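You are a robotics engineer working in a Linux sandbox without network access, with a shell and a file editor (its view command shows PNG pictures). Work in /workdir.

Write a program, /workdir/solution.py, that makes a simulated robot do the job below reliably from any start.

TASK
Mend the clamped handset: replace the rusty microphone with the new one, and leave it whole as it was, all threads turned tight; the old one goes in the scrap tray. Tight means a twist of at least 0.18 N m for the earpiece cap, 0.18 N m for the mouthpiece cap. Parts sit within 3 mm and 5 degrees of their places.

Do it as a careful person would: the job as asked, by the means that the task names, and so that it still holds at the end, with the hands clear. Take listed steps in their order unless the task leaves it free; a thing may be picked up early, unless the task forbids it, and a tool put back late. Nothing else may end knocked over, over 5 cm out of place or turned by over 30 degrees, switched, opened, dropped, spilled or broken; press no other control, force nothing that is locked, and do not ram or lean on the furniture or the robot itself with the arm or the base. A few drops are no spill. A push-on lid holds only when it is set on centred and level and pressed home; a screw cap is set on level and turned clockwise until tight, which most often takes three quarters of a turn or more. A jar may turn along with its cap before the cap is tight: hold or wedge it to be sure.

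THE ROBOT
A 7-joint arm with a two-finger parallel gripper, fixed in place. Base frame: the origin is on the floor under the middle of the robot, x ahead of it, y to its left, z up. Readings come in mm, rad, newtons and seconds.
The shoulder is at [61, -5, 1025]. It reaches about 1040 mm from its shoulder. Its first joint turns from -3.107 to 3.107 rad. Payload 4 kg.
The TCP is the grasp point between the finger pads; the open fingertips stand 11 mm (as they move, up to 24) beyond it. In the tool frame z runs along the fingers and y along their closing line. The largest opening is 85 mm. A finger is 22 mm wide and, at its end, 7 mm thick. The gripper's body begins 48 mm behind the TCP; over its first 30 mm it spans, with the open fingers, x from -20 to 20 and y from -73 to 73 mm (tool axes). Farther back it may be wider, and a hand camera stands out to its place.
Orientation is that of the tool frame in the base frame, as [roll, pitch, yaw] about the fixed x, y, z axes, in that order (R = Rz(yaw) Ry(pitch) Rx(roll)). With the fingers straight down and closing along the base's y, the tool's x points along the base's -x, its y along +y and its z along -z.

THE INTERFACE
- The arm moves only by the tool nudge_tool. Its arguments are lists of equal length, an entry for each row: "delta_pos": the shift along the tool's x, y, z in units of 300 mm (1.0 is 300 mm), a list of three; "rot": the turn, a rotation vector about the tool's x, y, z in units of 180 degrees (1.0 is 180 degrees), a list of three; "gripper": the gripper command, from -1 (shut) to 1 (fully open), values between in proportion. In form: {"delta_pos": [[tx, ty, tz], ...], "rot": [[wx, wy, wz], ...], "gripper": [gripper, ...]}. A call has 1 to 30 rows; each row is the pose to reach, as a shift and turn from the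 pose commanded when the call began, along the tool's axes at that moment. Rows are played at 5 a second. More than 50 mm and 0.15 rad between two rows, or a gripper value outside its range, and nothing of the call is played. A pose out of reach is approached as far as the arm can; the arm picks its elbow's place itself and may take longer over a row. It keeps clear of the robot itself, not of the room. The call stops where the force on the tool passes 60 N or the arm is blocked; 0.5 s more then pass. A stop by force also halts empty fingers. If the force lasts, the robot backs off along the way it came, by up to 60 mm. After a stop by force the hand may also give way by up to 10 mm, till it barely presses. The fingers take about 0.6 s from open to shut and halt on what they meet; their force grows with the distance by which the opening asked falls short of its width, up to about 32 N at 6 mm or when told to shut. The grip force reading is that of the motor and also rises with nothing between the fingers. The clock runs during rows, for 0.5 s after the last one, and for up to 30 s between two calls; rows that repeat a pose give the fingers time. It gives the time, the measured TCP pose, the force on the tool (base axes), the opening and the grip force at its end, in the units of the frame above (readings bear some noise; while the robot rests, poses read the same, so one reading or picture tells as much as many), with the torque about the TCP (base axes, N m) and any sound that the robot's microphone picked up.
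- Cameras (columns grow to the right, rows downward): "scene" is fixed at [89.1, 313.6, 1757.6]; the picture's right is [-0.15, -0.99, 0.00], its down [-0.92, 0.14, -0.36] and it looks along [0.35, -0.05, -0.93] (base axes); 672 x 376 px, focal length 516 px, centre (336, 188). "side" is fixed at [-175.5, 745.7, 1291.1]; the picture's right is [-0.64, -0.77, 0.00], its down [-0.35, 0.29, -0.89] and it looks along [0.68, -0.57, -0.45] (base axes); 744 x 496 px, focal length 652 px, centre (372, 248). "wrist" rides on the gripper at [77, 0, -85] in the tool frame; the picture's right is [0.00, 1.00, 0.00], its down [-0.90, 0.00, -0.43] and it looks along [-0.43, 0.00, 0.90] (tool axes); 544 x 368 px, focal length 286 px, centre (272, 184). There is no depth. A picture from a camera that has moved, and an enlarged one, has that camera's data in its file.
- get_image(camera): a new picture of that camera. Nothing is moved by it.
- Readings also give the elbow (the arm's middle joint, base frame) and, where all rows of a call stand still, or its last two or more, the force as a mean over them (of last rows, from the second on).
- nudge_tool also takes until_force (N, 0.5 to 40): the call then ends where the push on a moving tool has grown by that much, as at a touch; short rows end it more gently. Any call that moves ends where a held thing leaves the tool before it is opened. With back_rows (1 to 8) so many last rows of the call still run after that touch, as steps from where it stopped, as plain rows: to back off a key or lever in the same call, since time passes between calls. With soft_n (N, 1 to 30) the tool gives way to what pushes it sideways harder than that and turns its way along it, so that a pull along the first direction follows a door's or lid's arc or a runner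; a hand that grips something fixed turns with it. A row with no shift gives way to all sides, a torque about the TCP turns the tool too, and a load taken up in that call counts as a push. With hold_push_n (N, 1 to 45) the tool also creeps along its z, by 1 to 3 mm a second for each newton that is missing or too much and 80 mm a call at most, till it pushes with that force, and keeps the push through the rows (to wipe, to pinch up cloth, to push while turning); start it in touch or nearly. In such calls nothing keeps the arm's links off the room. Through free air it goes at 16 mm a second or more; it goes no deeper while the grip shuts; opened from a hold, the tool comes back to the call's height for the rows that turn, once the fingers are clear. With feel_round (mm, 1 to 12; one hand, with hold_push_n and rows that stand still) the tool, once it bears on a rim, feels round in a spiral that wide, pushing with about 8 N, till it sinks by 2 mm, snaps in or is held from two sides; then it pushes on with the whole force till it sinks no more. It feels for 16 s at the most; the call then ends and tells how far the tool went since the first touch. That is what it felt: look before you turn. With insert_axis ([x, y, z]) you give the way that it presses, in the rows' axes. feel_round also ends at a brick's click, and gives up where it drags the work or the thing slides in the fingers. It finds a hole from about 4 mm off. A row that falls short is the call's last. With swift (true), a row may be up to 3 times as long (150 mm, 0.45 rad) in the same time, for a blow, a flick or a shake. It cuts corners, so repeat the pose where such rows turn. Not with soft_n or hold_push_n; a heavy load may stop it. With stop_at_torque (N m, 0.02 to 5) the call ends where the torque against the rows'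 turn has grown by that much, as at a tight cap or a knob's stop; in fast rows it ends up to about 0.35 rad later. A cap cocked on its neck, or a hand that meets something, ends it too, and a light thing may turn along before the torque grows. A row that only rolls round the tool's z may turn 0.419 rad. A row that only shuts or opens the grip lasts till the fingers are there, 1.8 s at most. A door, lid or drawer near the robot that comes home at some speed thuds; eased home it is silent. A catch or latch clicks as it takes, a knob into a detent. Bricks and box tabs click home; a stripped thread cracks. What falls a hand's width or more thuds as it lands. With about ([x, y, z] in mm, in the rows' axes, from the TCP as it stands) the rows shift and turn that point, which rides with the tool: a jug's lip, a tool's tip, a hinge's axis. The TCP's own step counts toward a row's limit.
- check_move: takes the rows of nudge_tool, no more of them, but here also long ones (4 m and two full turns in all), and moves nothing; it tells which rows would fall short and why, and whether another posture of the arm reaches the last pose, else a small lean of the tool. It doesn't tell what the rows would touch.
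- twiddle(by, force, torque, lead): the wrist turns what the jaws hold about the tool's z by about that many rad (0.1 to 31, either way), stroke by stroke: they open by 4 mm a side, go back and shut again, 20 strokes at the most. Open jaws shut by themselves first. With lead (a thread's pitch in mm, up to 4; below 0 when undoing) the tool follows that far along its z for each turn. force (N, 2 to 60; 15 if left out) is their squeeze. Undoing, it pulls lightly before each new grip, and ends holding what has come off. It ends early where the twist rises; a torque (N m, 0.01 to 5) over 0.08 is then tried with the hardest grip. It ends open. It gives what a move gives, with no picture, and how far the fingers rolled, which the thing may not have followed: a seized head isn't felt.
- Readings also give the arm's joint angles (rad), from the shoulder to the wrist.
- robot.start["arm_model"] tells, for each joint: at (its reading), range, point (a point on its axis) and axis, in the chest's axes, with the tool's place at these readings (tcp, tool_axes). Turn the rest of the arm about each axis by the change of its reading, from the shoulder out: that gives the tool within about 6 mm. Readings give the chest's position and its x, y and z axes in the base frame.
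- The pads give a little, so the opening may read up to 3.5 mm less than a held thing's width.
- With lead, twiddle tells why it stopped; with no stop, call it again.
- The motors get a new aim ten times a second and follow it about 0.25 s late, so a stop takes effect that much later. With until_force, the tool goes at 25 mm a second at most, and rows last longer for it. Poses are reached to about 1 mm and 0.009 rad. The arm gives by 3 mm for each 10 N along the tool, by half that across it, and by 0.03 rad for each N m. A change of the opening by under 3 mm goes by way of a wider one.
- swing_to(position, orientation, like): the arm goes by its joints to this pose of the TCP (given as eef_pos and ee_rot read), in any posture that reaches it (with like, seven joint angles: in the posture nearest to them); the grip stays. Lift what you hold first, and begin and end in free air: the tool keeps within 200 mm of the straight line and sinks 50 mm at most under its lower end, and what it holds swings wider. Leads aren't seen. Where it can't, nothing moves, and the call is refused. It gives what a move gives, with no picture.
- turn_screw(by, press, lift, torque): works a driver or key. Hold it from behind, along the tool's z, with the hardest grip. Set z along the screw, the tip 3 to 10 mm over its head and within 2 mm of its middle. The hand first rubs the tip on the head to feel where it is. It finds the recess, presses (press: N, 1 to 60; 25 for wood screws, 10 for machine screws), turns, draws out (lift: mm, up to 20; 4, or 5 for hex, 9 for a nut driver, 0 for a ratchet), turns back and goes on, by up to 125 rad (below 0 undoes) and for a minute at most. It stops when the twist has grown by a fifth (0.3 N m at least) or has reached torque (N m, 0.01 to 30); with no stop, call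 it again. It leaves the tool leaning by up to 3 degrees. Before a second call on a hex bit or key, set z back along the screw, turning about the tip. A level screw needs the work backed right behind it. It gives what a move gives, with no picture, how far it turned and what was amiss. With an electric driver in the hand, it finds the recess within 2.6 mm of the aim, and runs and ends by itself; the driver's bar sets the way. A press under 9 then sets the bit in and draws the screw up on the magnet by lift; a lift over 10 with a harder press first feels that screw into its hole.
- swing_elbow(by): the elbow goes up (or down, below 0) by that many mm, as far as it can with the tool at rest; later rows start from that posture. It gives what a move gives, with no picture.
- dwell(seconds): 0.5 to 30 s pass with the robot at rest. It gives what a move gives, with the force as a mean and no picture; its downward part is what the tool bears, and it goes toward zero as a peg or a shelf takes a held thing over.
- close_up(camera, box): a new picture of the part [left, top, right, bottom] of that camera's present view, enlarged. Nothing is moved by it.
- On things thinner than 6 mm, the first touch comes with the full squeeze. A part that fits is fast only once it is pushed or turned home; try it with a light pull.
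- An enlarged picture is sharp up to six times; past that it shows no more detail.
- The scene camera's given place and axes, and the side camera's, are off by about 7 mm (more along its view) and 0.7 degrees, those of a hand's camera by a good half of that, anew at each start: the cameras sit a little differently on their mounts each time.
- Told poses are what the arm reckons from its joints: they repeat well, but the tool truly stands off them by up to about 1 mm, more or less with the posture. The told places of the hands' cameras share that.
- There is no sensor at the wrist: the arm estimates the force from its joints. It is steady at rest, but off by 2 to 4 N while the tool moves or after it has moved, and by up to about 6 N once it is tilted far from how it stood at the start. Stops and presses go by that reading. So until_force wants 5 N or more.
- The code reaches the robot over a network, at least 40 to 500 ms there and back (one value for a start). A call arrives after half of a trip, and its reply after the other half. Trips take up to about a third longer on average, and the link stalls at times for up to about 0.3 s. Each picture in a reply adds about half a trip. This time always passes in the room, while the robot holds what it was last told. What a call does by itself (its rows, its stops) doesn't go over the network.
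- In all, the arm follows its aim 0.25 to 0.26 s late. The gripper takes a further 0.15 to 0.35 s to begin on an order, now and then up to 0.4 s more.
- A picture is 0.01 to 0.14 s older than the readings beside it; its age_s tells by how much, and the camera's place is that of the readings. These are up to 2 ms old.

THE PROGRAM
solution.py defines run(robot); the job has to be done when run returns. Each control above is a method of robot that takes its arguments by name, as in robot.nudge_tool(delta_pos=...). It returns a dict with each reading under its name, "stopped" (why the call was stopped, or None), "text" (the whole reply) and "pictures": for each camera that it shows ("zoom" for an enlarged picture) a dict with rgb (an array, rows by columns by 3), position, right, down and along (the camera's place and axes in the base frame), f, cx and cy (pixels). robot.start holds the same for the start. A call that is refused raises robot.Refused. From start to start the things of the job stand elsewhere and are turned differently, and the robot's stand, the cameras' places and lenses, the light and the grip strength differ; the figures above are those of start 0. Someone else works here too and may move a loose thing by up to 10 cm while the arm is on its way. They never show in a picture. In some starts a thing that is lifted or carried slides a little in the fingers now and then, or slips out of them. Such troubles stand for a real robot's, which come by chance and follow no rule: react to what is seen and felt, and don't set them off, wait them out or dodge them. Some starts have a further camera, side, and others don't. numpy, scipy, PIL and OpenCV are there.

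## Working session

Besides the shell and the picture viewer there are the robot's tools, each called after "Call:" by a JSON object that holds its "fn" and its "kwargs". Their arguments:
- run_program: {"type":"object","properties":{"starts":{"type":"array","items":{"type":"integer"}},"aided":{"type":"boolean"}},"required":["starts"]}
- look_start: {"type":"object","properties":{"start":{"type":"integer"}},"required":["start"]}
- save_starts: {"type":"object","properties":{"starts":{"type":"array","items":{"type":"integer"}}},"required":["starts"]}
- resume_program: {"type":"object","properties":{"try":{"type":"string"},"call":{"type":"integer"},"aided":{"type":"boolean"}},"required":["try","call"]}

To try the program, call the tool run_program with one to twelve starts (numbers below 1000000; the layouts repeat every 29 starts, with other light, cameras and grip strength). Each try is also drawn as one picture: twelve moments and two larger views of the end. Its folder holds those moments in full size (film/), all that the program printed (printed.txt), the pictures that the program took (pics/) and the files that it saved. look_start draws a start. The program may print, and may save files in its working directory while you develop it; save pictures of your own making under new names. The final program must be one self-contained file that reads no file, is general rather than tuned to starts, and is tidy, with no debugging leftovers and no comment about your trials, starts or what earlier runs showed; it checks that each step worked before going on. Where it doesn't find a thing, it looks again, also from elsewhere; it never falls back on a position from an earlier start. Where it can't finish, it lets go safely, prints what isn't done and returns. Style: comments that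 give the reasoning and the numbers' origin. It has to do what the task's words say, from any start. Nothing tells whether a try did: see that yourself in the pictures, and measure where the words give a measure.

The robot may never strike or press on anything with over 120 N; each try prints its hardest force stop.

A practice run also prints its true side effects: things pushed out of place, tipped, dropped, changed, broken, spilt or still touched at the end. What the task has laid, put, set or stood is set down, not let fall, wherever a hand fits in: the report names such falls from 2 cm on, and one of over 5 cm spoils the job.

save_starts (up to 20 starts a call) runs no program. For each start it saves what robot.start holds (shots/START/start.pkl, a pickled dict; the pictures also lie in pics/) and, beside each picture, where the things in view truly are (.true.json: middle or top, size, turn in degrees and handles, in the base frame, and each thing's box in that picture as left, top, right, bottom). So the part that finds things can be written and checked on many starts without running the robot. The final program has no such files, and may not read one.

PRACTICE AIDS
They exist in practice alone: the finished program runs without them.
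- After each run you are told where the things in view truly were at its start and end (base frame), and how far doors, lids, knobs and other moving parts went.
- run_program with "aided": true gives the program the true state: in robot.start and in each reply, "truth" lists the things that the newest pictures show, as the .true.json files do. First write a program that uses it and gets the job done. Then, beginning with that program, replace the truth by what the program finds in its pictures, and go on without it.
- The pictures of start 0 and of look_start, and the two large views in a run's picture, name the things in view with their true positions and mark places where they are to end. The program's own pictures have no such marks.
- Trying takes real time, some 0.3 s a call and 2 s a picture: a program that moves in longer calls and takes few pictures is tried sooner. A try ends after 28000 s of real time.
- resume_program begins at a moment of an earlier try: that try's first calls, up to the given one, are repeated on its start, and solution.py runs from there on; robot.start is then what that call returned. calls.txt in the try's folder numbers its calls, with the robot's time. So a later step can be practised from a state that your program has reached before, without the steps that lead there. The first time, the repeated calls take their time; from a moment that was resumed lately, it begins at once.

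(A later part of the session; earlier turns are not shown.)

```bash
cd /workdir; python3 -c "
import numpy, scipy, cv2, PIL
print(numpy.__version__, scipy.__version__, cv2.__version__, PIL.__version__)
import pickle, json
for s in range(40):
    try: d=pickle.load(open(f'shots/{s}/start.pkl','rb'))
    except Exception as e: print(s,e); continue
    t=json.load(open(f'shots/{s}/pics/000_scene.true.json'))
    print(s, d['eef_pos'], d['ee_rot'], d['chest position'], list(d['pictures']), d['pictures']['scene']['position'], d['pictures']['scene']['f'], d['pictures']['wrist']['f'])
    for th in t['things']: print('     ', th)
"
```

```text
2.3.5 1.16.1 4.12.0 12.3.0
0 [535.3, -93.2, 1037.3] [3.141, 0.0, -3.141] [-0.1, -0.0, 1024.7] ['scene', 'wrist', 'side'] [  89.1  313.6 1757.6] 516.5 286.5
      {'name': 'new microphone', 'centre': [462.0, 10.0, 749.0], 'size': [36.0, 36.0, 18.0], 'yaw': 10.0, 'tilt': 0, 'foot_top_z': [740.0, 758.0], 'box': [440, 168, 459, 186]}
      {'name': 'earpiece cap', 'centre': [407.0, 343.0, 802.0], 'size': [52.0, 52.0, 24.0], 'yaw': -45.0, 'tilt': 0, 'foot_top_z': [790.0, 814.0], 'box': [279, 202, 307, 231]}
      {'name': 'mouthpiece cap', 'centre': [513.0, 237.0, 803.0], 'size': [52.0, 52.0, 27.0], 'yaw': -45.0, 'tilt': 0, 'foot_top_z': [790.0, 817.0], 'box': [326, 145, 352, 174]}
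      {'name': 'scrap tray', 'top': [315.0, 212.0, 744.0], 'size': [110.0, 90.0], 'yaw': 118.0}
1 [233.7, 348.8, 1025.6] [-3.142, 0.0, -3.141] [0.1, 0.0, 1024.7] ['scene', 'wrist', 'side'] [ 344.5  212.6 1759.8] 351.9 286.5
      {'name': 'new microphone', 'centre': [325.0, 356.0, 749.0], 'size': [36.0, 36.0, 18.0], 'yaw': 161.0, 'tilt': 0, 'foot_top_z': [740.0, 758.0], 'box': [294, 219, 308, 232]}
      {'name': 'earpiece cap', 'centre': [407.0, 484.0, 802.0], 'size': [52.0, 52.0, 24.0], 'yaw': -45.0, 'tilt': 0, 'foot_top_z': [790.0, 814.0], 'box': [284, 160, 303, 180]}
      {'name': 'mouthpiece cap', 'centre': [513.0, 378.0, 803.0], 'size': [52.0, 52.0, 27.0], 'yaw': -45.0, 'tilt': 0, 'foot_top_z': [790.0, 817.0], 'box': [337, 165, 356, 185]}
      {'name': 'scrap tray', 'top': [231.0, 472.0, 744.0], 'size': [110.0, 90.0], 'yaw': 128.0}
      {'name': 'scrap tray', 'centre': [231.0, 472.0, 755.0], 'size': [120.0, 100.0, 30.0], 'yaw': -52.0, 'tilt': 0, 'foot_top_z': [740.0, 770.0], 'box': [231, 194, 275, 236]}
      {'name': 'blue lead', 'centre': [87.0, 639.0, 742.0], 'corners': [[16.0, 595.0, 742.0], [52.0, 571.0, 742.0], [177.0, 689.0, 744.0], [137.0, 728.0, 744.0]], 'top_z': 744.0, 'box': [168, 170, 194, 205]}
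2 [256.4, 381.2, 1045.8] [-3.141, -0.002, -3.14] [0.1, 0.1, 1024.8] ['scene', 'wrist', 'side'] [ 182.1   74.8 1659.8] 429.9 286.5
      {'name': 'new microphone', 'centre': [506.0, 419.0, 749.0], 'size': [36.0, 36.0, 18.0], 'yaw': -170.0, 'tilt': 0, 'foot_top_z': [740.0, 758.0], 'box': [342, 111, 358, 128]}
      {'name': 'earpiece cap', 'centre': [407.0, 414.0, 802.0], 'size': [52.0, 52.0, 24.0], 'yaw': -45.0, 'tilt': 0, 'foot_top_z': [790.0, 814.0], 'box': [304, 123, 329, 149]}
      {'name': 'mouthpiece cap', 'centre': [513.0, 308.0, 803.0], 'size': [52.0, 52.0, 27.0], 'yaw': -45.0, 'tilt': 0, 'foot_top_z': [790.0, 817.0], 'box': [373, 130, 398, 156]}
      {'name': 'scrap tray', 'top': [417.0, 196.0, 744.0], 'size': [110.0, 90.0], 'yaw': 111.0}
      {'name': 'scrap tray', 'centre': [417.0, 196.0, 755.0], 'size': [120.0, 100.0, 30.0], 'yaw': -69.0, 'tilt': 0, 'foot_top_z': [740.0, 770.0], 'box': [349, 182, 418, 248]}
      {'name': 'blue lead', 'centre': [87.0, 568.0, 742.0], 'corners': [[16.0, 525.0, 742.0], [52.0, 501.0, 742.0], [177.0, 618.0, 744.0], [137.0, 658.0, 744.0]], 'top_z': 744.0}
      {'name': 'blue plug', 'centre': [189.0, 631.0, 744.0], 'size': [12.0, 8.0, 38.0], 'yaw': -45.0, 'tilt': 90, 'foot_top_z': [740.0, 748.0]}
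      {'name': 'pocket router', 'centre': [272.0, 703.0, 768.0], 'size': [62.0, 98.0, 16.0], 'yaw': -45.0, 'tilt': 0, 'foot_top_z': [760.0, 776.0]}
      {'name': 'handset leaflet', 'centre': [595.0, 539.0, 873.0], 'size': [420.0, 193.0, 265.0], 'yaw': -42.0, 'tilt': 0, 'foot_top_z': [740.0, 1005.0], 'box': [248, 0, 455, 105]}
      {'name': 'blue plug', 'centre': [150.0, 670.0, 744.0], 'size': [12.0, 8.0, 38.0], 'yaw': -45.0, 'tilt': 90, 'foot_top_z': [740.0, 748.0]}
3 [446.8, 309.9, 1052.2] [3.14, 0.002, 3.141] [0.2, 0.0, 1024.8] ['scene', 'wrist', 'side'] [ 437.4  407.3 2066.1] 516.5 286.5
      {'name': 'new microphone', 'centre': [549.0, 242.0, 749.0], 'size': [36.0, 36.0, 18.0], 'yaw': 70.0, 'tilt': 0, 'foot_top_z': [740.0, 758.0], 'box': [279, 159, 294, 173]}
      {'name': 'earpiece cap', 'centre': [407.0, 484.0, 802.0], 'size': [52.0, 52.0, 24.0], 'yaw': -45.0, 'tilt': 0, 'foot_top_z': [790.0, 814.0], 'box': [339, 246, 361, 268]}
      {'name': 'mouthpiece cap', 'centre': [513.0, 378.0, 803.0], 'size': [52.0, 52.0, 27.0], 'yaw': -45.0, 'tilt': 0, 'foot_top_z': [790.0, 817.0], 'box': [293, 206, 314, 228]}
      {'name': 'scrap tray', 'top': [350.0, 335.0, 744.0], 'size': [110.0, 90.0], 'yaw': 33.0}
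      {'name': 'scrap tray', 'centre': [350.0, 335.0, 755.0], 'size': [120.0, 100.0, 30.0], 'yaw': -147.0, 'tilt': 0, 'foot_top_z': [740.0, 770.0], 'box': [338, 172, 397, 224]}
      {'name': 'handset leaflet', 'centre': [555.0, 648.0, 873.0], 'size': [420.0, 193.0, 265.0], 'yaw': -33.0, 'tilt': 0, 'foot_top_z': [740.0, 1005.0], 'box': [182, 252, 388, 376]}
4 [429.6, 88.1, 1109.4] [-3.138, -0.002, -3.142] [0.0, -0.0, 1024.7] ['scene', 'wrist', 'side'] [ 135.3   52.  1669. ] 438.8 286.5
      {'name': 'new microphone', 'centre': [515.0, 336.0, 749.0], 'size': [36.0, 36.0, 18.0], 'yaw': 129.0, 'tilt': 0, 'foot_top_z': [740.0, 758.0], 'box': [325, 113, 340, 130]}
      {'name': 'earpiece cap', 'centre': [407.0, 343.0, 802.0], 'size': [52.0, 52.0, 24.0], 'yaw': -45.0, 'tilt': 0, 'foot_top_z': [790.0, 814.0], 'box': [287, 133, 312, 159]}
      {'name': 'mouthpiece cap', 'centre': [513.0, 237.0, 803.0], 'size': [52.0, 52.0, 27.0], 'yaw': -45.0, 'tilt': 0, 'foot_top_z': [790.0, 817.0], 'box': [356, 123, 381, 149]}
      {'name': 'scrap tray', 'top': [281.0, 262.0, 744.0], 'size': [110.0, 90.0], 'yaw': 162.0}
      {'name': 'scrap tray', 'centre': [281.0, 262.0, 755.0], 'size': [120.0, 100.0, 30.0], 'yaw': -18.0, 'tilt': 0, 'foot_top_z': [740.0, 770.0], 'box': [260, 185, 330, 253]}
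5 [107.4, 447.3, 1031.4] [3.139, 0.003, -3.14] [0.1, -0.1, 1024.9] ['scene', 'wrist', 'side'] [ 274.2  300.9 1768. ] 439.4 286.5
      {'name': 'new microphone', 'centre': [551.0, 212.0, 749.0], 'size': [36.0, 36.0, 18.0], 'yaw': -1.0, 'tilt': 0, 'foot_top_z': [740.0, 758.0], 'box': [359, 177, 374, 193]}
      {'name': 'earpiece cap', 'centre': [513.0, 520.0, 802.0], 'size': [52.0, 52.0, 24.0], 'yaw': -45.0, 'tilt': 0, 'foot_top_z': [790.0, 814.0], 'box': [221, 181, 246, 206]}
      {'name': 'mouthpiece cap', 'centre': [619.0, 414.0, 803.0], 'size': [52.0, 52.0, 27.0], 'yaw': -45.0, 'tilt': 0, 'foot_top_z': [790.0, 817.0], 'box': [270, 138, 293, 162]}
      {'name': 'scrap tray', 'top': [335.0, 478.0, 744.0], 'size': [110.0, 90.0], 'yaw': 115.0}
      {'name': 'scrap tray', 'centre': [335.0, 478.0, 755.0], 'size': [120.0, 100.0, 30.0], 'yaw': -65.0, 'tilt': 0, 'foot_top_z': [740.0, 770.0], 'box': [218, 244, 283, 305]}
      {'name': 'blue lead', 'centre': [193.0, 674.0, 742.0], 'corners': [[122.0, 631.0, 742.0], [158.0, 607.0, 742.0], [283.0, 724.0, 744.0], [243.0, 764.0, 744.0]], 'top_z': 744.0, 'box': [121, 297, 190, 374]}
      {'name': 'green lead', 'centre': [105.0, 763.0, 742.0], 'corners': [[37.0, 724.0, 742.0], [66.0, 694.0, 742.0], [194.0, 812.0, 744.0], [155.0, 852.0, 744.0]], 'top_z': 744.0, 'box': [75, 338, 130, 376]}
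6 [329.3, 320.8, 1051.1] [-3.142, 0.0, 3.14] [-0.0, -0.1, 1024.8] ['scene', 'wrist', 'side'] [ 459.1   13.  1666.9] 506.4 286.5
      {'name': 'new microphone', 'centre': [474.0, 198.0, 749.0], 'size': [36.0, 36.0, 18.0], 'yaw': 23.0, 'tilt': 0, 'foot_top_z': [740.0, 758.0], 'box': [362, 293, 382, 315]}
      {'name': 'earpiece cap', 'centre': [442.0, 449.0, 802.0], 'size': [52.0, 52.0, 24.0], 'yaw': -45.0, 'tilt': 0, 'foot_top_z': [790.0, 814.0], 'box': [372, 151, 400, 180]}
      {'name': 'mouthpiece cap', 'centre': [548.0, 343.0, 803.0], 'size': [52.0, 52.0, 27.0], 'yaw': -45.0, 'tilt': 0, 'foot_top_z': [790.0, 817.0], 'box': [416, 214, 447, 246]}
      {'name': 'scrap tray', 'top': [343.0, 380.0, 744.0], 'size': [110.0, 90.0], 'yaw': 133.0}
      {'name': 'scrap tray', 'centre': [343.0, 380.0, 755.0], 'size': [120.0, 100.0, 30.0], 'yaw': -47.0, 'tilt': 0, 'foot_top_z': [740.0, 770.0], 'box': [292, 159, 363, 233]}
7 [323.8, 326.2, 1003.5] [3.141, 0.0, 3.14] [0.1, -0.2, 1024.8] ['scene', 'wrist', 'side'] [ 539.9  294.6 1729.4] 469.4 286.5
      {'name': 'new microphone', 'centre': [435.0, 106.0, 749.0], 'size': [36.0, 36.0, 18.0], 'yaw': 169.0, 'tilt': 0, 'foot_top_z': [740.0, 758.0], 'box': [251, 219, 269, 237]}
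      {'name': 'earpiece cap', 'centre': [371.0, 449.0, 802.0], 'size': [52.0, 52.0, 24.0], 'yaw': -45.0, 'tilt': 0, 'foot_top_z': [790.0, 814.0], 'box': [418, 218, 447, 246]}
      {'name': 'mouthpiece cap', 'centre': [477.0, 343.0, 803.0], 'size': [52.0, 52.0, 27.0], 'yaw': -45.0, 'tilt': 0, 'foot_top_z': [790.0, 817.0], 'box': [355, 258, 382, 286]}
      {'name': 'scrap tray', 'top': [287.0, 309.0, 744.0], 'size': [110.0, 90.0], 'yaw': 180.0}
      {'name': 'scrap tray', 'centre': [287.0, 309.0, 755.0], 'size': [120.0, 100.0, 30.0], 'yaw': 0.0, 'tilt': 0, 'foot_top_z': [740.0, 770.0], 'box': [341, 158, 393, 214]}
      {'name': 'handset leaflet', 'centre': [507.0, 599.0, 873.0], 'size': [420.0, 193.0, 265.0], 'yaw': -32.0, 'tilt': 0, 'foot_top_z': [740.0, 1005.0], 'box': [381, 212, 659, 376]}
8 [421.7, 125.3, 1089.7] [3.14, 0.002, 3.141] [0.0, -0.1, 1024.8] ['scene', 'wrist', 'side'] [ 197.8  276.7 1698.9] 441.5 286.5
      {'name': 'new microphone', 'centre': [501.0, 98.0, 749.0], 'size': [36.0, 36.0, 18.0], 'yaw': 161.0, 'tilt': 0, 'foot_top_z': [740.0, 758.0], 'box': [376, 134, 393, 151]}
      {'name': 'earpiece cap', 'centre': [477.0, 343.0, 802.0], 'size': [52.0, 52.0, 24.0], 'yaw': -45.0, 'tilt': 0, 'foot_top_z': [790.0, 814.0], 'box': [265, 153, 291, 180]}
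      {'name': 'mouthpiece cap', 'centre': [583.0, 237.0, 803.0], 'size': [52.0, 52.0, 27.0], 'yaw': -45.0, 'tilt': 0, 'foot_top_z': [790.0, 817.0], 'box': [305, 98, 329, 125]}
      {'name': 'scrap tray', 'top': [313.0, 347.0, 744.0], 'size': [110.0, 90.0], 'yaw': 113.0}
      {'name': 'scrap tray', 'centre': [313.0, 347.0, 755.0], 'size': [120.0, 100.0, 30.0], 'yaw': -67.0, 'tilt': 0, 'foot_top_z': [740.0, 770.0], 'box': [257, 211, 327, 279]}
9 [331.6, 318.5, 1084.6] [3.141, 0.0, 3.142] [-0.0, -0.1, 1024.8] ['scene', 'wrist', 'side'] [ 359.7  -89.1 1667.1] 516.5 286.5
      {'name': 'new microphone', 'centre': [335.0, 156.0, 749.0], 'size': [36.0, 36.0, 18.0], 'yaw': 22.0, 'tilt': 0, 'foot_top_z': [740.0, 758.0], 'box': [335, 277, 354, 299]}
      {'name': 'earpiece cap', 'centre': [407.0, 343.0, 802.0], 'size': [52.0, 52.0, 24.0], 'yaw': -45.0, 'tilt': 0, 'foot_top_z': [790.0, 814.0], 'box': [380, 174, 409, 204]}
      {'name': 'mouthpiece cap', 'centre': [513.0, 237.0, 803.0], 'size': [52.0, 52.0, 27.0], 'yaw': -45.0, 'tilt': 0, 'foot_top_z': [790.0, 817.0], 'box': [434, 232, 466, 265]}
      {'name': 'scrap tray', 'top': [227.0, 334.0, 744.0], 'size': [110.0, 90.0], 'yaw': 131.0}
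      {'name': 'scrap tray', 'centre': [227.0, 334.0, 755.0], 'size': [120.0, 100.0, 30.0], 'yaw': -49.0, 'tilt': 0, 'foot_top_z': [740.0, 770.0], 'box': [265, 157, 337, 229]}
      {'name': 'handset leaflet', 'centre': [603.0, 488.0, 873.0], 'size': [420.0, 193.0, 265.0], 'yaw': -53.0, 'tilt': 0, 'foot_top_z': [740.0, 1005.0], 'box': [399, 0, 655, 255]}
      {'name': 'blue plug', 'centre': [189.0, 560.0, 744.0], 'size': [12.0, 8.0, 38.0], 'yaw': -45.0, 'tilt': 90, 'foot_top_z': [740.0, 748.0], 'box': [294, 95, 309, 106]}
10 [395.2, 180.4, 1052.8] [-3.142, 0.0, -3.142] [-0.1, -0.1, 1024.7] ['scene', 'wrist', 'side'] [  25.   264.6 1691.9] 477.4 286.5
      {'name': 'new microphone', 'centre': [400.0, 270.0, 749.0], 'size': [36.0, 36.0, 18.0], 'yaw': -117.0, 'tilt': 0, 'foot_top_z': [740.0, 758.0], 'box': [391, 165, 409, 184]}
      {'name': 'earpiece cap', 'centre': [336.0, 484.0, 802.0], 'size': [52.0, 52.0, 24.0], 'yaw': -45.0, 'tilt': 0, 'foot_top_z': [790.0, 814.0], 'box': [280, 140, 306, 168]}
      {'name': 'mouthpiece cap', 'centre': [442.0, 378.0, 803.0], 'size': [52.0, 52.0, 27.0], 'yaw': -45.0, 'tilt': 0, 'foot_top_z': [790.0, 817.0], 'box': [349, 115, 375, 143]}
      {'name': 'scrap tray', 'top': [235.0, 374.0, 744.0], 'size': [110.0, 90.0], 'yaw': 158.0}
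      {'name': 'scrap tray', 'centre': [235.0, 374.0, 755.0], 'size': [120.0, 100.0, 30.0], 'yaw': -22.0, 'tilt': 0, 'foot_top_z': [740.0, 770.0], 'box': [287, 189, 361, 263]}
11 [437.3, 237.9, 1083.7] [-3.142, 0.0, -3.141] [-0.1, 0.2, 1024.7] ['scene', 'wrist', 'side'] [ 640.7  399.1 1723. ] 516.5 286.5
      {'name': 'new microphone', 'centre': [660.0, 137.0, 749.0], 'size': [36.0, 36.0, 18.0], 'yaw': -6.0, 'tilt': 0, 'foot_top_z': [740.0, 758.0], 'box': [209, 218, 230, 238]}
      {'name': 'earpiece cap', 'centre': [513.0, 378.0, 802.0], 'size': [52.0, 52.0, 24.0], 'yaw': -45.0, 'tilt': 0, 'foot_top_z': [790.0, 814.0], 'box': [352, 237, 382, 268]}
      {'name': 'mouthpiece cap', 'centre': [619.0, 272.0, 803.0], 'size': [52.0, 52.0, 27.0], 'yaw': -45.0, 'tilt': 0, 'foot_top_z': [790.0, 817.0], 'box': [268, 241, 299, 271]}
      {'name': 'scrap tray', 'top': [433.0, 241.0, 744.0], 'size': [110.0, 90.0], 'yaw': 161.0}
      {'name': 'scrap tray', 'centre': [433.0, 241.0, 755.0], 'size': [120.0, 100.0, 30.0], 'yaw': -19.0, 'tilt': 0, 'foot_top_z': [740.0, 770.0], 'box': [302, 142, 378, 213]}
      {'name': 'handset leaflet', 'centre': [677.0, 517.0, 873.0], 'size': [420.0, 193.0, 265.0], 'yaw': -56.0, 'tilt': 0, 'foot_top_z': [740.0, 1005.0], 'box': [227, 304, 497, 376]}
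12 [269.2, 372.8, 1036.9] [-3.142, -0.002, 3.141] [0.1, 0.0, 1024.8] ['scene', 'wrist', 'side'] [ 463.1  342.7 1740.5] 430.3 286.5
      {'name': 'new microphone', 'centre': [418.0, 211.0, 749.0], 'size': [36.0, 36.0, 18.0], 'yaw': -127.0, 'tilt': 0, 'foot_top_z': [740.0, 758.0], 'box': [275, 215, 291, 231]}
      {'name': 'earpiece cap', 'centre': [442.0, 378.0, 802.0], 'size': [52.0, 52.0, 24.0], 'yaw': -45.0, 'tilt': 0, 'foot_top_z': [790.0, 814.0], 'box': [345, 221, 370, 246]}
      {'name': 'mouthpiece cap', 'centre': [548.0, 272.0, 803.0], 'size': [52.0, 52.0, 27.0], 'yaw': -45.0, 'tilt': 0, 'foot_top_z': [790.0, 817.0], 'box': [295, 270, 320, 296]}
      {'name': 'scrap tray', 'top': [305.0, 297.0, 744.0], 'size': [110.0, 90.0], 'yaw': 140.0}
      {'name': 'scrap tray', 'centre': [305.0, 297.0, 755.0], 'size': [120.0, 100.0, 30.0], 'yaw': -40.0, 'tilt': 0, 'foot_top_z': [740.0, 770.0], 'box': [289, 141, 353, 206]}
      {'name': 'blue lead', 'centre': [122.0, 533.0, 742.0], 'corners': [[51.0, 489.0, 742.0], [88.0, 465.0, 742.0], [212.0, 583.0, 744.0], [173.0, 622.0, 744.0]], 'top_z': 744.0, 'box': [395, 71, 460, 136]}
      {'name': 'blue plug', 'centre': [225.0, 595.0, 744.0], 'size': [12.0, 8.0, 38.0], 'yaw': -45.0, 'tilt': 90, 'foot_top_z': [740.0, 748.0], 'box': [442, 136, 455, 148]}
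      {'name': 'pocket router', 'centre': [307.0, 668.0, 768.0], 'size': [62.0, 98.0, 16.0], 'yaw': -45.0, 'tilt': 0, 'foot_top_z': [760.0, 776.0], 'box': [458, 150, 510, 199]}
      {'name': 'blue plug', 'centre': [185.0, 635.0, 744.0], 'size': [12.0, 8.0, 38.0], 'yaw': -45.0, 'tilt': 90, 'foot_top_z': [740.0, 748.0], 'box': [459, 120, 472, 132]}
< truncated lines 97-213 >
..., 322, 212]}
      {'name': 'mouthpiece cap', 'centre': [513.0, 237.0, 803.0], 'size': [52.0, 52.0, 27.0], 'yaw': -45.0, 'tilt': 0, 'foot_top_z': [790.0, 817.0], 'box': [352, 141, 377, 168]}
      {'name': 'scrap tray', 'top': [315.0, 212.0, 744.0], 'size': [110.0, 90.0], 'yaw': 118.0}
      {'name': 'scrap tray', 'centre': [315.0, 212.0, 755.0], 'size': [120.0, 100.0, 30.0], 'yaw': -62.0, 'tilt': 0, 'foot_top_z': [740.0, 770.0], 'box': [334, 219, 406, 286]}
      {'name': 'handset leaflet', 'centre': [645.0, 569.0, 873.0], 'size': [420.0, 193.0, 265.0], 'yaw': -46.0, 'tilt': 0, 'foot_top_z': [740.0, 1005.0], 'box': [77, 0, 312, 185]}
30 [219.0, 404.4, 1074.2] [3.142, 0.0, -3.142] [0.0, 0.1, 1024.9] ['scene', 'wrist', 'side'] [ 443.6  185.3 1751.3] 516.5 286.5
      {'name': 'new microphone', 'centre': [325.0, 356.0, 749.0], 'size': [36.0, 36.0, 18.0], 'yaw': 161.0, 'tilt': 0, 'foot_top_z': [740.0, 758.0], 'box': [279, 203, 298, 223]}
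      {'name': 'earpiece cap', 'centre': [407.0, 484.0, 802.0], 'size': [52.0, 52.0, 24.0], 'yaw': -45.0, 'tilt': 0, 'foot_top_z': [790.0, 814.0], 'box': [328, 136, 356, 165]}
      {'name': 'mouthpiece cap', 'centre': [513.0, 378.0, 803.0], 'size': [52.0, 52.0, 27.0], 'yaw': -45.0, 'tilt': 0, 'foot_top_z': [790.0, 817.0], 'box': [373, 200, 402, 230]}
      {'name': 'scrap tray', 'top': [231.0, 472.0, 744.0], 'size': [110.0, 90.0], 'yaw': 128.0}
      {'name': 'scrap tray', 'centre': [231.0, 472.0, 755.0], 'size': [120.0, 100.0, 30.0], 'yaw': -52.0, 'tilt': 0, 'foot_top_z': [740.0, 770.0], 'box': [218, 111, 288, 184]}
      {'name': 'blue lead', 'centre': [87.0, 639.0, 742.0], 'corners': [[16.0, 595.0, 742.0], [52.0, 571.0, 742.0], [177.0, 689.0, 744.0], [137.0, 728.0, 744.0]], 'top_z': 744.0, 'box': [205, 28, 252, 74]}
      {'name': 'blue plug', 'centre': [189.0, 701.0, 744.0], 'size': [12.0, 8.0, 38.0], 'yaw': -45.0, 'tilt': 90, 'foot_top_z': [740.0, 748.0], 'box': [251, 38, 267, 50]}
31 [285.1, 360.6, 1093.6] [3.14, 0.001, 3.14] [-0.1, 0.0, 1024.9] ['scene', 'wrist', 'side'] [ 425.    42.2 1668.8] 428.3 286.5
      {'name': 'new microphone', 'centre': [506.0, 419.0, 749.0], 'size': [36.0, 36.0, 18.0], 'yaw': -170.0, 'tilt': 0, 'foot_top_z': [740.0, 758.0], 'box': [372, 136, 389, 153]}
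      {'name': 'earpiece cap', 'centre': [407.0, 414.0, 802.0], 'size': [52.0, 52.0, 24.0], 'yaw': -45.0, 'tilt': 0, 'foot_top_z': [790.0, 814.0], 'box': [324, 123, 349, 149]}
      {'name': 'mouthpiece cap', 'centre': [513.0, 308.0, 803.0], 'size': [52.0, 52.0, 27.0], 'yaw': -45.0, 'tilt': 0, 'foot_top_z': [790.0, 817.0], 'box': [373, 171, 399, 198]}
      {'name': 'scrap tray', 'top': [417.0, 196.0, 744.0], 'size': [110.0, 90.0], 'yaw': 111.0}
      {'name': 'scrap tray', 'centre': [417.0, 196.0, 755.0], 'size': [120.0, 100.0, 30.0], 'yaw': -69.0, 'tilt': 0, 'foot_top_z': [740.0, 770.0], 'box': [308, 206, 369, 274]}
      {'name': 'handset leaflet', 'centre': [595.0, 539.0, 873.0], 'size': [420.0, 193.0, 265.0], 'yaw': -42.0, 'tilt': 0, 'foot_top_z': [740.0, 1005.0], 'box': [326, 0, 560, 185]}
32 [459.9, -1.2, 1076.9] [3.141, 0.0, 3.141] [-0.0, -0.1, 1024.9] ['scene', 'wrist', 'side'] [ 230.    48.3 1671.9] 485.6 286.5
      {'name': 'new microphone', 'centre': [549.0, 242.0, 749.0], 'size': [36.0, 36.0, 18.0], 'yaw': 70.0, 'tilt': 0, 'foot_top_z': [740.0, 758.0], 'box': [398, 202, 417, 221]}
      {'name': 'earpiece cap', 'centre': [407.0, 484.0, 802.0], 'size': [52.0, 52.0, 24.0], 'yaw': -45.0, 'tilt': 0, 'foot_top_z': [790.0, 814.0], 'box': [268, 135, 295, 163]}
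      {'name': 'mouthpiece cap', 'centre': [513.0, 378.0, 803.0], 'size': [52.0, 52.0, 27.0], 'yaw': -45.0, 'tilt': 0, 'foot_top_z': [790.0, 817.0], 'box': [341, 146, 368, 175]}
      {'name': 'scrap tray', 'top': [350.0, 335.0, 744.0], 'size': [110.0, 90.0], 'yaw': 33.0}
33 [180.8, 422.8, 1081.0] [-3.141, 0.0, -3.14] [0.1, -0.1, 1024.6] ['scene', 'wrist', 'side'] [ 202.5   12.4 1677.3] 516.5 286.5
      {'name': 'new microphone', 'centre': [515.0, 336.0, 749.0], 'size': [36.0, 36.0, 18.0], 'yaw': 129.0, 'tilt': 0, 'foot_top_z': [740.0, 758.0], 'box': [350, 149, 368, 168]}
      {'name': 'earpiece cap', 'centre': [407.0, 343.0, 802.0], 'size': [52.0, 52.0, 24.0], 'yaw': -45.0, 'tilt': 0, 'foot_top_z': [790.0, 814.0], 'box': [298, 161, 327, 192]}
      {'name': 'mouthpiece cap', 'centre': [513.0, 237.0, 803.0], 'size': [52.0, 52.0, 27.0], 'yaw': -45.0, 'tilt': 0, 'foot_top_z': [790.0, 817.0], 'box': [378, 170, 408, 201]}
      {'name': 'scrap tray', 'top': [281.0, 262.0, 744.0], 'size': [110.0, 90.0], 'yaw': 162.0}
      {'name': 'blue lead', 'centre': [87.0, 497.0, 742.0], 'corners': [[16.0, 454.0, 742.0], [52.0, 430.0, 742.0], [177.0, 547.0, 744.0], [137.0, 587.0, 744.0]], 'top_z': 744.0, 'box': [107, 178, 158, 269]}
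      {'name': 'blue plug', 'centre': [189.0, 560.0, 744.0], 'size': [12.0, 8.0, 38.0], 'yaw': -45.0, 'tilt': 90, 'foot_top_z': [740.0, 748.0], 'box': [155, 164, 164, 182]}
      {'name': 'scrap tray', 'centre': [281.0, 262.0, 755.0], 'size': [120.0, 100.0, 30.0], 'yaw': -18.0, 'tilt': 0, 'foot_top_z': [740.0, 770.0], 'box': [247, 221, 325, 294]}
      {'name': 'blue plug', 'centre': [150.0, 599.0, 744.0], 'size': [12.0, 8.0, 38.0], 'yaw': -45.0, 'tilt': 90, 'foot_top_z': [740.0, 748.0], 'box': [127, 169, 133, 178]}
      {'name': 'pocket router', 'centre': [272.0, 632.0, 768.0], 'size': [62.0, 98.0, 16.0], 'yaw': -45.0, 'tilt': 0, 'foot_top_z': [760.0, 776.0], 'box': [151, 95, 193, 143]}
      {'name': 'travel speaker', 'centre': [197.0, 699.0, 775.0], 'size': [66.0, 86.0, 36.0], 'yaw': -45.0, 'tilt': 0, 'foot_top_z': [757.0, 793.0], 'box': [120, 98, 145, 138]}
      {'name': 'green plug', 'centre': [101.0, 648.0, 744.0], 'size': [12.0, 8.0, 38.0], 'yaw': -45.0, 'tilt': 90, 'foot_top_z': [740.0, 748.0], 'box': [93, 157, 103, 175]}
      {'name': 'green lead', 'centre': [-1.0, 586.0, 742.0], 'corners': [[-69.0, 547.0, 742.0], [-40.0, 517.0, 742.0], [88.0, 636.0, 744.0], [49.0, 675.0, 744.0]], 'top_z': 744.0, 'box': [43, 171, 96, 238]}
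      {'name': 'green plug', 'centre': [61.0, 688.0, 744.0], 'size': [12.0, 8.0, 38.0], 'yaw': -45.0, 'tilt': 90, 'foot_top_z': [740.0, 748.0], 'box': [66, 155, 76, 172]}
34 [416.0, 195.9, 1049.4] [3.141, 0.0, 3.141] [-0.0, 0.0, 1024.8] ['scene', 'wrist', 'side'] [ 592.4  160.5 1733.8] 375.4 286.5
      {'name': 'new microphone', 'centre': [551.0, 212.0, 749.0], 'size': [36.0, 36.0, 18.0], 'yaw': -1.0, 'tilt': 0, 'foot_top_z': [740.0, 758.0], 'box': [316, 228, 330, 242]}
      {'name': 'earpiece cap', 'centre': [513.0, 520.0, 802.0], 'size': [52.0, 52.0, 24.0], 'yaw': -45.0, 'tilt': 0, 'foot_top_z': [790.0, 814.0], 'box': [319, 103, 340, 125]}
      {'name': 'mouthpiece cap', 'centre': [619.0, 414.0, 803.0], 'size': [52.0, 52.0, 27.0], 'yaw': -45.0, 'tilt': 0, 'foot_top_z': [790.0, 817.0], 'box': [353, 149, 374, 171]}
      {'name': 'scrap tray', 'top': [335.0, 478.0, 744.0], 'size': [110.0, 90.0], 'yaw': 115.0}
      {'name': 'scrap tray', 'centre': [335.0, 478.0, 755.0], 'size': [120.0, 100.0, 30.0], 'yaw': -65.0, 'tilt': 0, 'foot_top_z': [740.0, 770.0], 'box': [240, 98, 286, 149]}
35 [445.8, 158.0, 1087.1] [3.14, 0.002, 3.14] [0.1, 0.0, 1024.8] ['scene', 'wrist', 'side'] [ 511.7  337.6 1721.9] 439.8 286.5
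      {'name': 'new microphone', 'centre': [474.0, 198.0, 749.0], 'size': [36.0, 36.0, 18.0], 'yaw': 23.0, 'tilt': 0, 'foot_top_z': [740.0, 758.0], 'box': [257, 232, 274, 249]}
      {'name': 'earpiece cap', 'centre': [442.0, 449.0, 802.0], 'size': [52.0, 52.0, 24.0], 'yaw': -45.0, 'tilt': 0, 'foot_top_z': [790.0, 814.0], 'box': [370, 209, 397, 235]}
      {'name': 'mouthpiece cap', 'centre': [548.0, 343.0, 803.0], 'size': [52.0, 52.0, 27.0], 'yaw': -45.0, 'tilt': 0, 'foot_top_z': [790.0, 817.0], 'box': [320, 262, 346, 289]}
      {'name': 'scrap tray', 'top': [343.0, 380.0, 744.0], 'size': [110.0, 90.0], 'yaw': 133.0}
      {'name': 'scrap tray', 'centre': [343.0, 380.0, 755.0], 'size': [120.0, 100.0, 30.0], 'yaw': -47.0, 'tilt': 0, 'foot_top_z': [740.0, 770.0], 'box': [314, 145, 382, 213]}
36 [453.3, 76.9, 1106.2] [-3.141, 0.0, -3.142] [0.1, -0.0, 1024.6] ['scene', 'wrist', 'side'] [ 146.3   54.3 1703.4] 485.8 286.5
      {'name': 'new microphone', 'centre': [435.0, 106.0, 749.0], 'size': [36.0, 36.0, 18.0], 'yaw': 169.0, 'tilt': 0, 'foot_top_z': [740.0, 758.0], 'box': [417, 238, 436, 257]}
      {'name': 'earpiece cap', 'centre': [371.0, 449.0, 802.0], 'size': [52.0, 52.0, 24.0], 'yaw': -45.0, 'tilt': 0, 'foot_top_z': [790.0, 814.0], 'box': [277, 128, 303, 155]}
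      {'name': 'mouthpiece cap', 'centre': [477.0, 343.0, 803.0], 'size': [52.0, 52.0, 27.0], 'yaw': -45.0, 'tilt': 0, 'foot_top_z': [790.0, 817.0], 'box': [350, 131, 376, 159]}
      {'name': 'scrap tray', 'top': [287.0, 309.0, 744.0], 'size': [110.0, 90.0], 'yaw': 180.0}
37 [168.4, 428.0, 1053.2] [-3.141, 0.0, 3.141] [-0.1, 0.2, 1024.7] ['scene', 'wrist', 'side'] [ 117.3  149.8 1661.7] 516.5 286.5
      {'name': 'new microphone', 'centre': [501.0, 98.0, 749.0], 'size': [36.0, 36.0, 18.0], 'yaw': 161.0, 'tilt': 0, 'foot_top_z': [740.0, 758.0], 'box': [400, 205, 420, 226]}
      {'name': 'earpiece cap', 'centre': [477.0, 343.0, 802.0], 'size': [52.0, 52.0, 24.0], 'yaw': -45.0, 'tilt': 0, 'foot_top_z': [790.0, 814.0], 'box': [265, 173, 295, 203]}
      {'name': 'mouthpiece cap', 'centre': [583.0, 237.0, 803.0], 'size': [52.0, 52.0, 27.0], 'yaw': -45.0, 'tilt': 0, 'foot_top_z': [790.0, 817.0], 'box': [335, 135, 363, 165]}
      {'name': 'scrap tray', 'top': [313.0, 347.0, 744.0], 'size': [110.0, 90.0], 'yaw': 113.0}
      {'name': 'blue lead', 'centre': [158.0, 497.0, 742.0], 'corners': [[87.0, 454.0, 742.0], [123.0, 430.0, 742.0], [247.0, 547.0, 744.0], [208.0, 587.0, 744.0]], 'top_z': 744.0, 'box': [167, 349, 177, 375]}
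      {'name': 'scrap tray', 'centre': [313.0, 347.0, 755.0], 'size': [120.0, 100.0, 30.0], 'yaw': -67.0, 'tilt': 0, 'foot_top_z': [740.0, 770.0], 'box': [218, 246, 292, 313]}
      {'name': 'blue plug', 'centre': [260.0, 560.0, 744.0], 'size': [12.0, 8.0, 38.0], 'yaw': -45.0, 'tilt': 90, 'foot_top_z': [740.0, 748.0], 'box': [129, 272, 140, 286]}
      {'name': 'blue plug', 'centre': [220.0, 599.0, 744.0], 'size': [12.0, 8.0, 38.0], 'yaw': -45.0, 'tilt': 90, 'foot_top_z': [740.0, 748.0]}
      {'name': 'green lead', 'centre': [70.0, 586.0, 742.0], 'corners': [[2.0, 547.0, 742.0], [31.0, 517.0, 742.0], [159.0, 636.0, 744.0], [120.0, 675.0, 744.0]], 'top_z': 744.0}
      {'name': 'green plug', 'centre': [172.0, 648.0, 744.0], 'size': [12.0, 8.0, 38.0], 'yaw': -45.0, 'tilt': 90, 'foot_top_z': [740.0, 748.0]}
      {'name': 'pocket router', 'centre': [342.0, 632.0, 768.0], 'size': [62.0, 98.0, 16.0], 'yaw': -45.0, 'tilt': 0, 'foot_top_z': [760.0, 776.0], 'box': [84, 197, 137, 252]}
      {'name': 'travel speaker', 'centre': [267.0, 699.0, 775.0], 'size': [66.0, 86.0, 36.0], 'yaw': -45.0, 'tilt': 0, 'foot_top_z': [757.0, 793.0], 'box': [56, 224, 73, 237]}
      {'name': 'green plug', 'centre': [132.0, 688.0, 744.0], 'size': [12.0, 8.0, 38.0], 'yaw': -45.0, 'tilt': 90, 'foot_top_z': [740.0, 748.0]}
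38 [142.7, 437.8, 1085.3] [-3.142, 0.0, -3.142] [0.0, 0.1, 1024.8] ['scene', 'wrist', 'side'] [ 155.4   -8.1 1664.6] 516.5 286.5
      {'name': 'new microphone', 'centre': [335.0, 156.0, 749.0], 'size': [36.0, 36.0, 18.0], 'yaw': 22.0, 'tilt': 0, 'foot_top_z': [740.0, 758.0], 'box': [357, 298, 377, 320]}
      {'name': 'earpiece cap', 'centre': [407.0, 343.0, 802.0], 'size': [52.0, 52.0, 24.0], 'yaw': -45.0, 'tilt': 0, 'foot_top_z': [790.0, 814.0], 'box': [320, 184, 349, 215]}
      {'name': 'mouthpiece cap', 'centre': [513.0, 237.0, 803.0], 'size': [52.0, 52.0, 27.0], 'yaw': -45.0, 'tilt': 0, 'foot_top_z': [790.0, 817.0], 'box': [400, 193, 431, 224]}
      {'name': 'scrap tray', 'top': [227.0, 334.0, 744.0], 'size': [110.0, 90.0], 'yaw': 131.0}
      {'name': 'blue lead', 'centre': [87.0, 497.0, 742.0], 'corners': [[16.0, 454.0, 742.0], [52.0, 430.0, 742.0], [177.0, 547.0, 744.0], [137.0, 587.0, 744.0]], 'top_z': 744.0, 'box': [145, 199, 181, 250]}
      {'name': 'scrap tray', 'centre': [227.0, 334.0, 755.0], 'size': [120.0, 100.0, 30.0], 'yaw': -49.0, 'tilt': 0, 'foot_top_z': [740.0, 770.0], 'box': [220, 235, 297, 301]}
      {'name': 'blue plug', 'centre': [189.0, 560.0, 744.0], 'size': [12.0, 8.0, 38.0], 'yaw': -45.0, 'tilt': 90, 'foot_top_z': [740.0, 748.0], 'box': [178, 186, 187, 203]}
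      {'name': 'blue plug', 'centre': [150.0, 599.0, 744.0], 'size': [12.0, 8.0, 38.0], 'yaw': -45.0, 'tilt': 90, 'foot_top_z': [740.0, 748.0], 'box': [150, 183, 160, 200]}
      {'name': 'pocket router', 'centre': [272.0, 632.0, 768.0], 'size': [62.0, 98.0, 16.0], 'yaw': -45.0, 'tilt': 0, 'foot_top_z': [760.0, 776.0], 'box': [175, 119, 217, 166]}
      {'name': 'green lead', 'centre': [-1.0, 586.0, 742.0], 'corners': [[-69.0, 547.0, 742.0], [-40.0, 517.0, 742.0], [88.0, 636.0, 744.0], [49.0, 675.0, 744.0]], 'top_z': 744.0}
      {'name': 'green plug', 'centre': [101.0, 648.0, 744.0], 'size': [12.0, 8.0, 38.0], 'yaw': -45.0, 'tilt': 90, 'foot_top_z': [740.0, 748.0], 'box': [117, 180, 126, 196]}
      {'name': 'travel speaker', 'centre': [197.0, 699.0, 775.0], 'size': [66.0, 86.0, 36.0], 'yaw': -45.0, 'tilt': 0, 'foot_top_z': [757.0, 793.0], 'box': [124, 115, 170, 161]}
      {'name': 'green plug', 'centre': [61.0, 688.0, 744.0], 'size': [12.0, 8.0, 38.0], 'yaw': -45.0, 'tilt': 90, 'foot_top_z': [740.0, 748.0], 'box': [90, 176, 100, 192]}
39 [187.3, 419.9, 1073.3] [-3.141, 0.0, 3.142] [-0.1, -0.0, 1024.7] ['scene', 'wrist', 'side'] [ 277.7  108.5 1679.7] 438.3 286.5
      {'name': 'new microphone', 'centre': [400.0, 270.0, 749.0], 'size': [36.0, 36.0, 18.0], 'yaw': -117.0, 'tilt': 0, 'foot_top_z': [740.0, 758.0], 'box': [390, 252, 408, 270]}
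      {'name': 'earpiece cap', 'centre': [336.0, 484.0, 802.0], 'size': [52.0, 52.0, 24.0], 'yaw': -45.0, 'tilt': 0, 'foot_top_z': [790.0, 814.0], 'box': [366, 142, 392, 168]}
      {'name': 'mouthpiece cap', 'centre': [442.0, 378.0, 803.0], 'size': [52.0, 52.0, 27.0], 'yaw': -45.0, 'tilt': 0, 'foot_top_z': [790.0, 817.0], 'box': [412, 193, 440, 221]}
      {'name': 'scrap tray', 'top': [235.0, 374.0, 744.0], 'size': [110.0, 90.0], 'yaw': 158.0}
      {'name': 'scrap tray', 'centre': [235.0, 374.0, 755.0], 'size': [120.0, 100.0, 30.0], 'yaw': -22.0, 'tilt': 0, 'foot_top_z': [740.0, 770.0], 'box': [292, 173, 360, 237]}
      {'name': 'handset leaflet', 'centre': [457.0, 629.0, 873.0], 'size': [420.0, 193.0, 265.0], 'yaw': -46.0, 'tilt': 0, 'foot_top_z': [740.0, 1005.0], 'box': [346, 0, 570, 204]}
      {'name': 'blue lead', 'centre': [16.0, 639.0, 742.0], 'corners': [[-55.0, 595.0, 742.0], [-18.0, 571.0, 742.0], [106.0, 689.0, 744.0], [66.0, 728.0, 744.0]], 'top_z': 744.0, 'box': [217, 73, 270, 116]}
      {'name': 'blue plug', 'centre': [119.0, 701.0, 744.0], 'size': [12.0, 8.0, 38.0], 'yaw': -45.0, 'tilt': 90, 'foot_top_z': [740.0, 748.0]}
```

```bash
cd /workdir; mkdir -p tools v; cat > tools/tab.py <<'E'
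import pickle, json, glob
import numpy as np
for s in range(29):
    T={}
    for ss in (s,s+29):
      for f in glob.glob(f'shots/{ss}/pics/*.true.json'):
        for th in json.load(open(f))['things']:
            if 'centre' in th: T[th['name']]=th
    def g(n): 
        t=T.get(n)
        return ('%4d %4d y%4d'%(t['centre'][0],t['centre'][1],t.get('yaw',0))) if t else '       -       '
    print('%2d'%s,'mic',g('new microphone'),'| ear',g('earpiece cap'),'| mouth',g('mouthpiece cap'),T['mouthpiece cap']['foot_top_z'],'| tray',g('scrap tray'),'| leaf',g('handset leaflet'))
E
python3 tools/tab.py
python3 - <<'E'
import pickle, numpy as np
from PIL import Image
ims=[pickle.load(open(f'/workdir/shots/{s}/start.pkl','rb'))['pictures']['scene']['rgb'] for s in range(12)]
rows=[np.hstack(ims[i:i+3]) for i in range(0,12,3)]
Image.fromarray(np.vstack(rows)).save('/workdir/v/m0.png')
im=Image.open('/workdir/start0/pics/000_scene.png').crop((0,0,290,250)).resize((1160,1000),Image.LANCZOS).save('/workdir/v/leaf.png')
E
```

```text
 0 mic  462   10 y  10 | ear  407  343 y -45 | mouth  513  237 y -45 [790.0, 817.0] | tray  315  212 y -62 | leaf  645  569 y -46
 1 mic  325  356 y 161 | ear  407  484 y -45 | mouth  513  378 y -45 [790.0, 817.0] | tray  231  472 y -52 | leaf        -       
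 2 mic  506  419 y-170 | ear  407  414 y -45 | mouth  513  308 y -45 [790.0, 817.0] | tray  417  196 y -69 | leaf  595  539 y -42
 3 mic  549  242 y  70 | ear  407  484 y -45 | mouth  513  378 y -45 [790.0, 817.0] | tray  350  335 y-147 | leaf  555  648 y -33
 4 mic  515  336 y 129 | ear  407  343 y -45 | mouth  513  237 y -45 [790.0, 817.0] | tray  281  262 y -18 | leaf        -       
 5 mic  551  212 y  -1 | ear  513  520 y -45 | mouth  619  414 y -45 [790.0, 817.0] | tray  335  478 y -65 | leaf        -       
 6 mic  474  198 y  23 | ear  442  449 y -45 | mouth  548  343 y -45 [790.0, 817.0] | tray  343  380 y -47 | leaf        -       
 7 mic  435  106 y 169 | ear  371  449 y -45 | mouth  477  343 y -45 [790.0, 817.0] | tray  287  309 y   0 | leaf  507  599 y -32
 8 mic  501   98 y 161 | ear  477  343 y -45 | mouth  583  237 y -45 [790.0, 817.0] | tray  313  347 y -67 | leaf        -       
 9 mic  335  156 y  22 | ear  407  343 y -45 | mouth  513  237 y -45 [790.0, 817.0] | tray  227  334 y -49 | leaf  603  488 y -53
10 mic  400  270 y-117 | ear  336  484 y -45 | mouth  442  378 y -45 [790.0, 817.0] | tray  235  374 y -22 | leaf  457  629 y -46
11 mic  660  137 y  -6 | ear  513  378 y -45 | mouth  619  272 y -45 [790.0, 817.0] | tray  433  241 y -19 | leaf  677  517 y -56
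12 mic  418  211 y-127 | ear  442  378 y -45 | mouth  548  272 y -45 [790.0, 817.0] | tray  305  297 y -40 | leaf  596  544 y -58
13 mic  407  340 y  59 | ear  477  484 y -45 | mouth  583  378 y -45 [790.0, 817.0] | tray  313  513 y  -7 | leaf        -       
14 mic  627  334 y   3 | ear  442  520 y -45 | mouth  548  414 y -45 [790.0, 817.0] | tray  363  401 y 163 | leaf        -       
15 mic  396  539 y -19 | ear  477  484 y -45 | mouth  583  378 y -45 [790.0, 817.0] | tray  325  448 y -38 | leaf        -       
16 mic  345  282 y 148 | ear  407  484 y -45 | mouth  513  378 y -45 [790.0, 817.0] | tray  273  443 y -71 | leaf  675  608 y -41
17 mic  708  309 y 108 | ear  513  449 y -45 | mouth  619  343 y -45 [790.0, 817.0] | tray  439  342 y 143 | leaf        -       
18 mic  568  290 y-169 | ear  407  484 y -45 | mouth  513  378 y -45 [790.0, 817.0] | tray  348  351 y 100 | leaf        -       
19 mic  494  170 y  21 | ear  442  378 y -45 | mouth  548  272 y -45 [790.0, 817.0] | tray  355  256 y-159 | leaf  649  607 y -48
20 mic  656  268 y-104 | ear  477  484 y -45 | mouth  583  378 y -45 [790.0, 817.0] | tray  419  311 y -51 | leaf        -       
21 mic  438  125 y-159 | ear  371  378 y -45 | mouth  477  272 y -45 [790.0, 817.0] | tray  322  247 y -46 | leaf        -       
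22 mic  492  377 y  25 | ear  407  343 y -45 | mouth  513  237 y -45 [790.0, 817.0] | tray  317  195 y -50 | leaf  634  492 y -35
23 mic  341  449 y 115 | ear  477  414 y -45 | mouth  583  308 y -45 [790.0, 817.0] | tray  521  167 y 121 | leaf        -       
24 mic  627  232 y 134 | ear  407  414 y -45 | mouth  513  308 y -45 [790.0, 817.0] | tray  326  267 y -96 | leaf  587  527 y -38
25 mic  567  513 y -28 | ear  442  520 y -45 | mouth  548  414 y -45 [790.0, 817.0] | tray  410  326 y  96 | leaf  659  646 y -41
26 mic  612  102 y  27 | ear  477  343 y -45 | mouth  583  237 y -45 [790.0, 817.0] | tray  414  196 y -12 | leaf        -       
27 mic  387  280 y -78 | ear  477  414 y -45 | mouth  583  308 y -45 [790.0, 817.0] | tray  304  410 y -51 | leaf        -       
28 mic  494  249 y -35 | ear  477  414 y -45 | mouth  583  308 y -45 [790.0, 817.0] | tray  348  466 y -14 | leaf        -       
```

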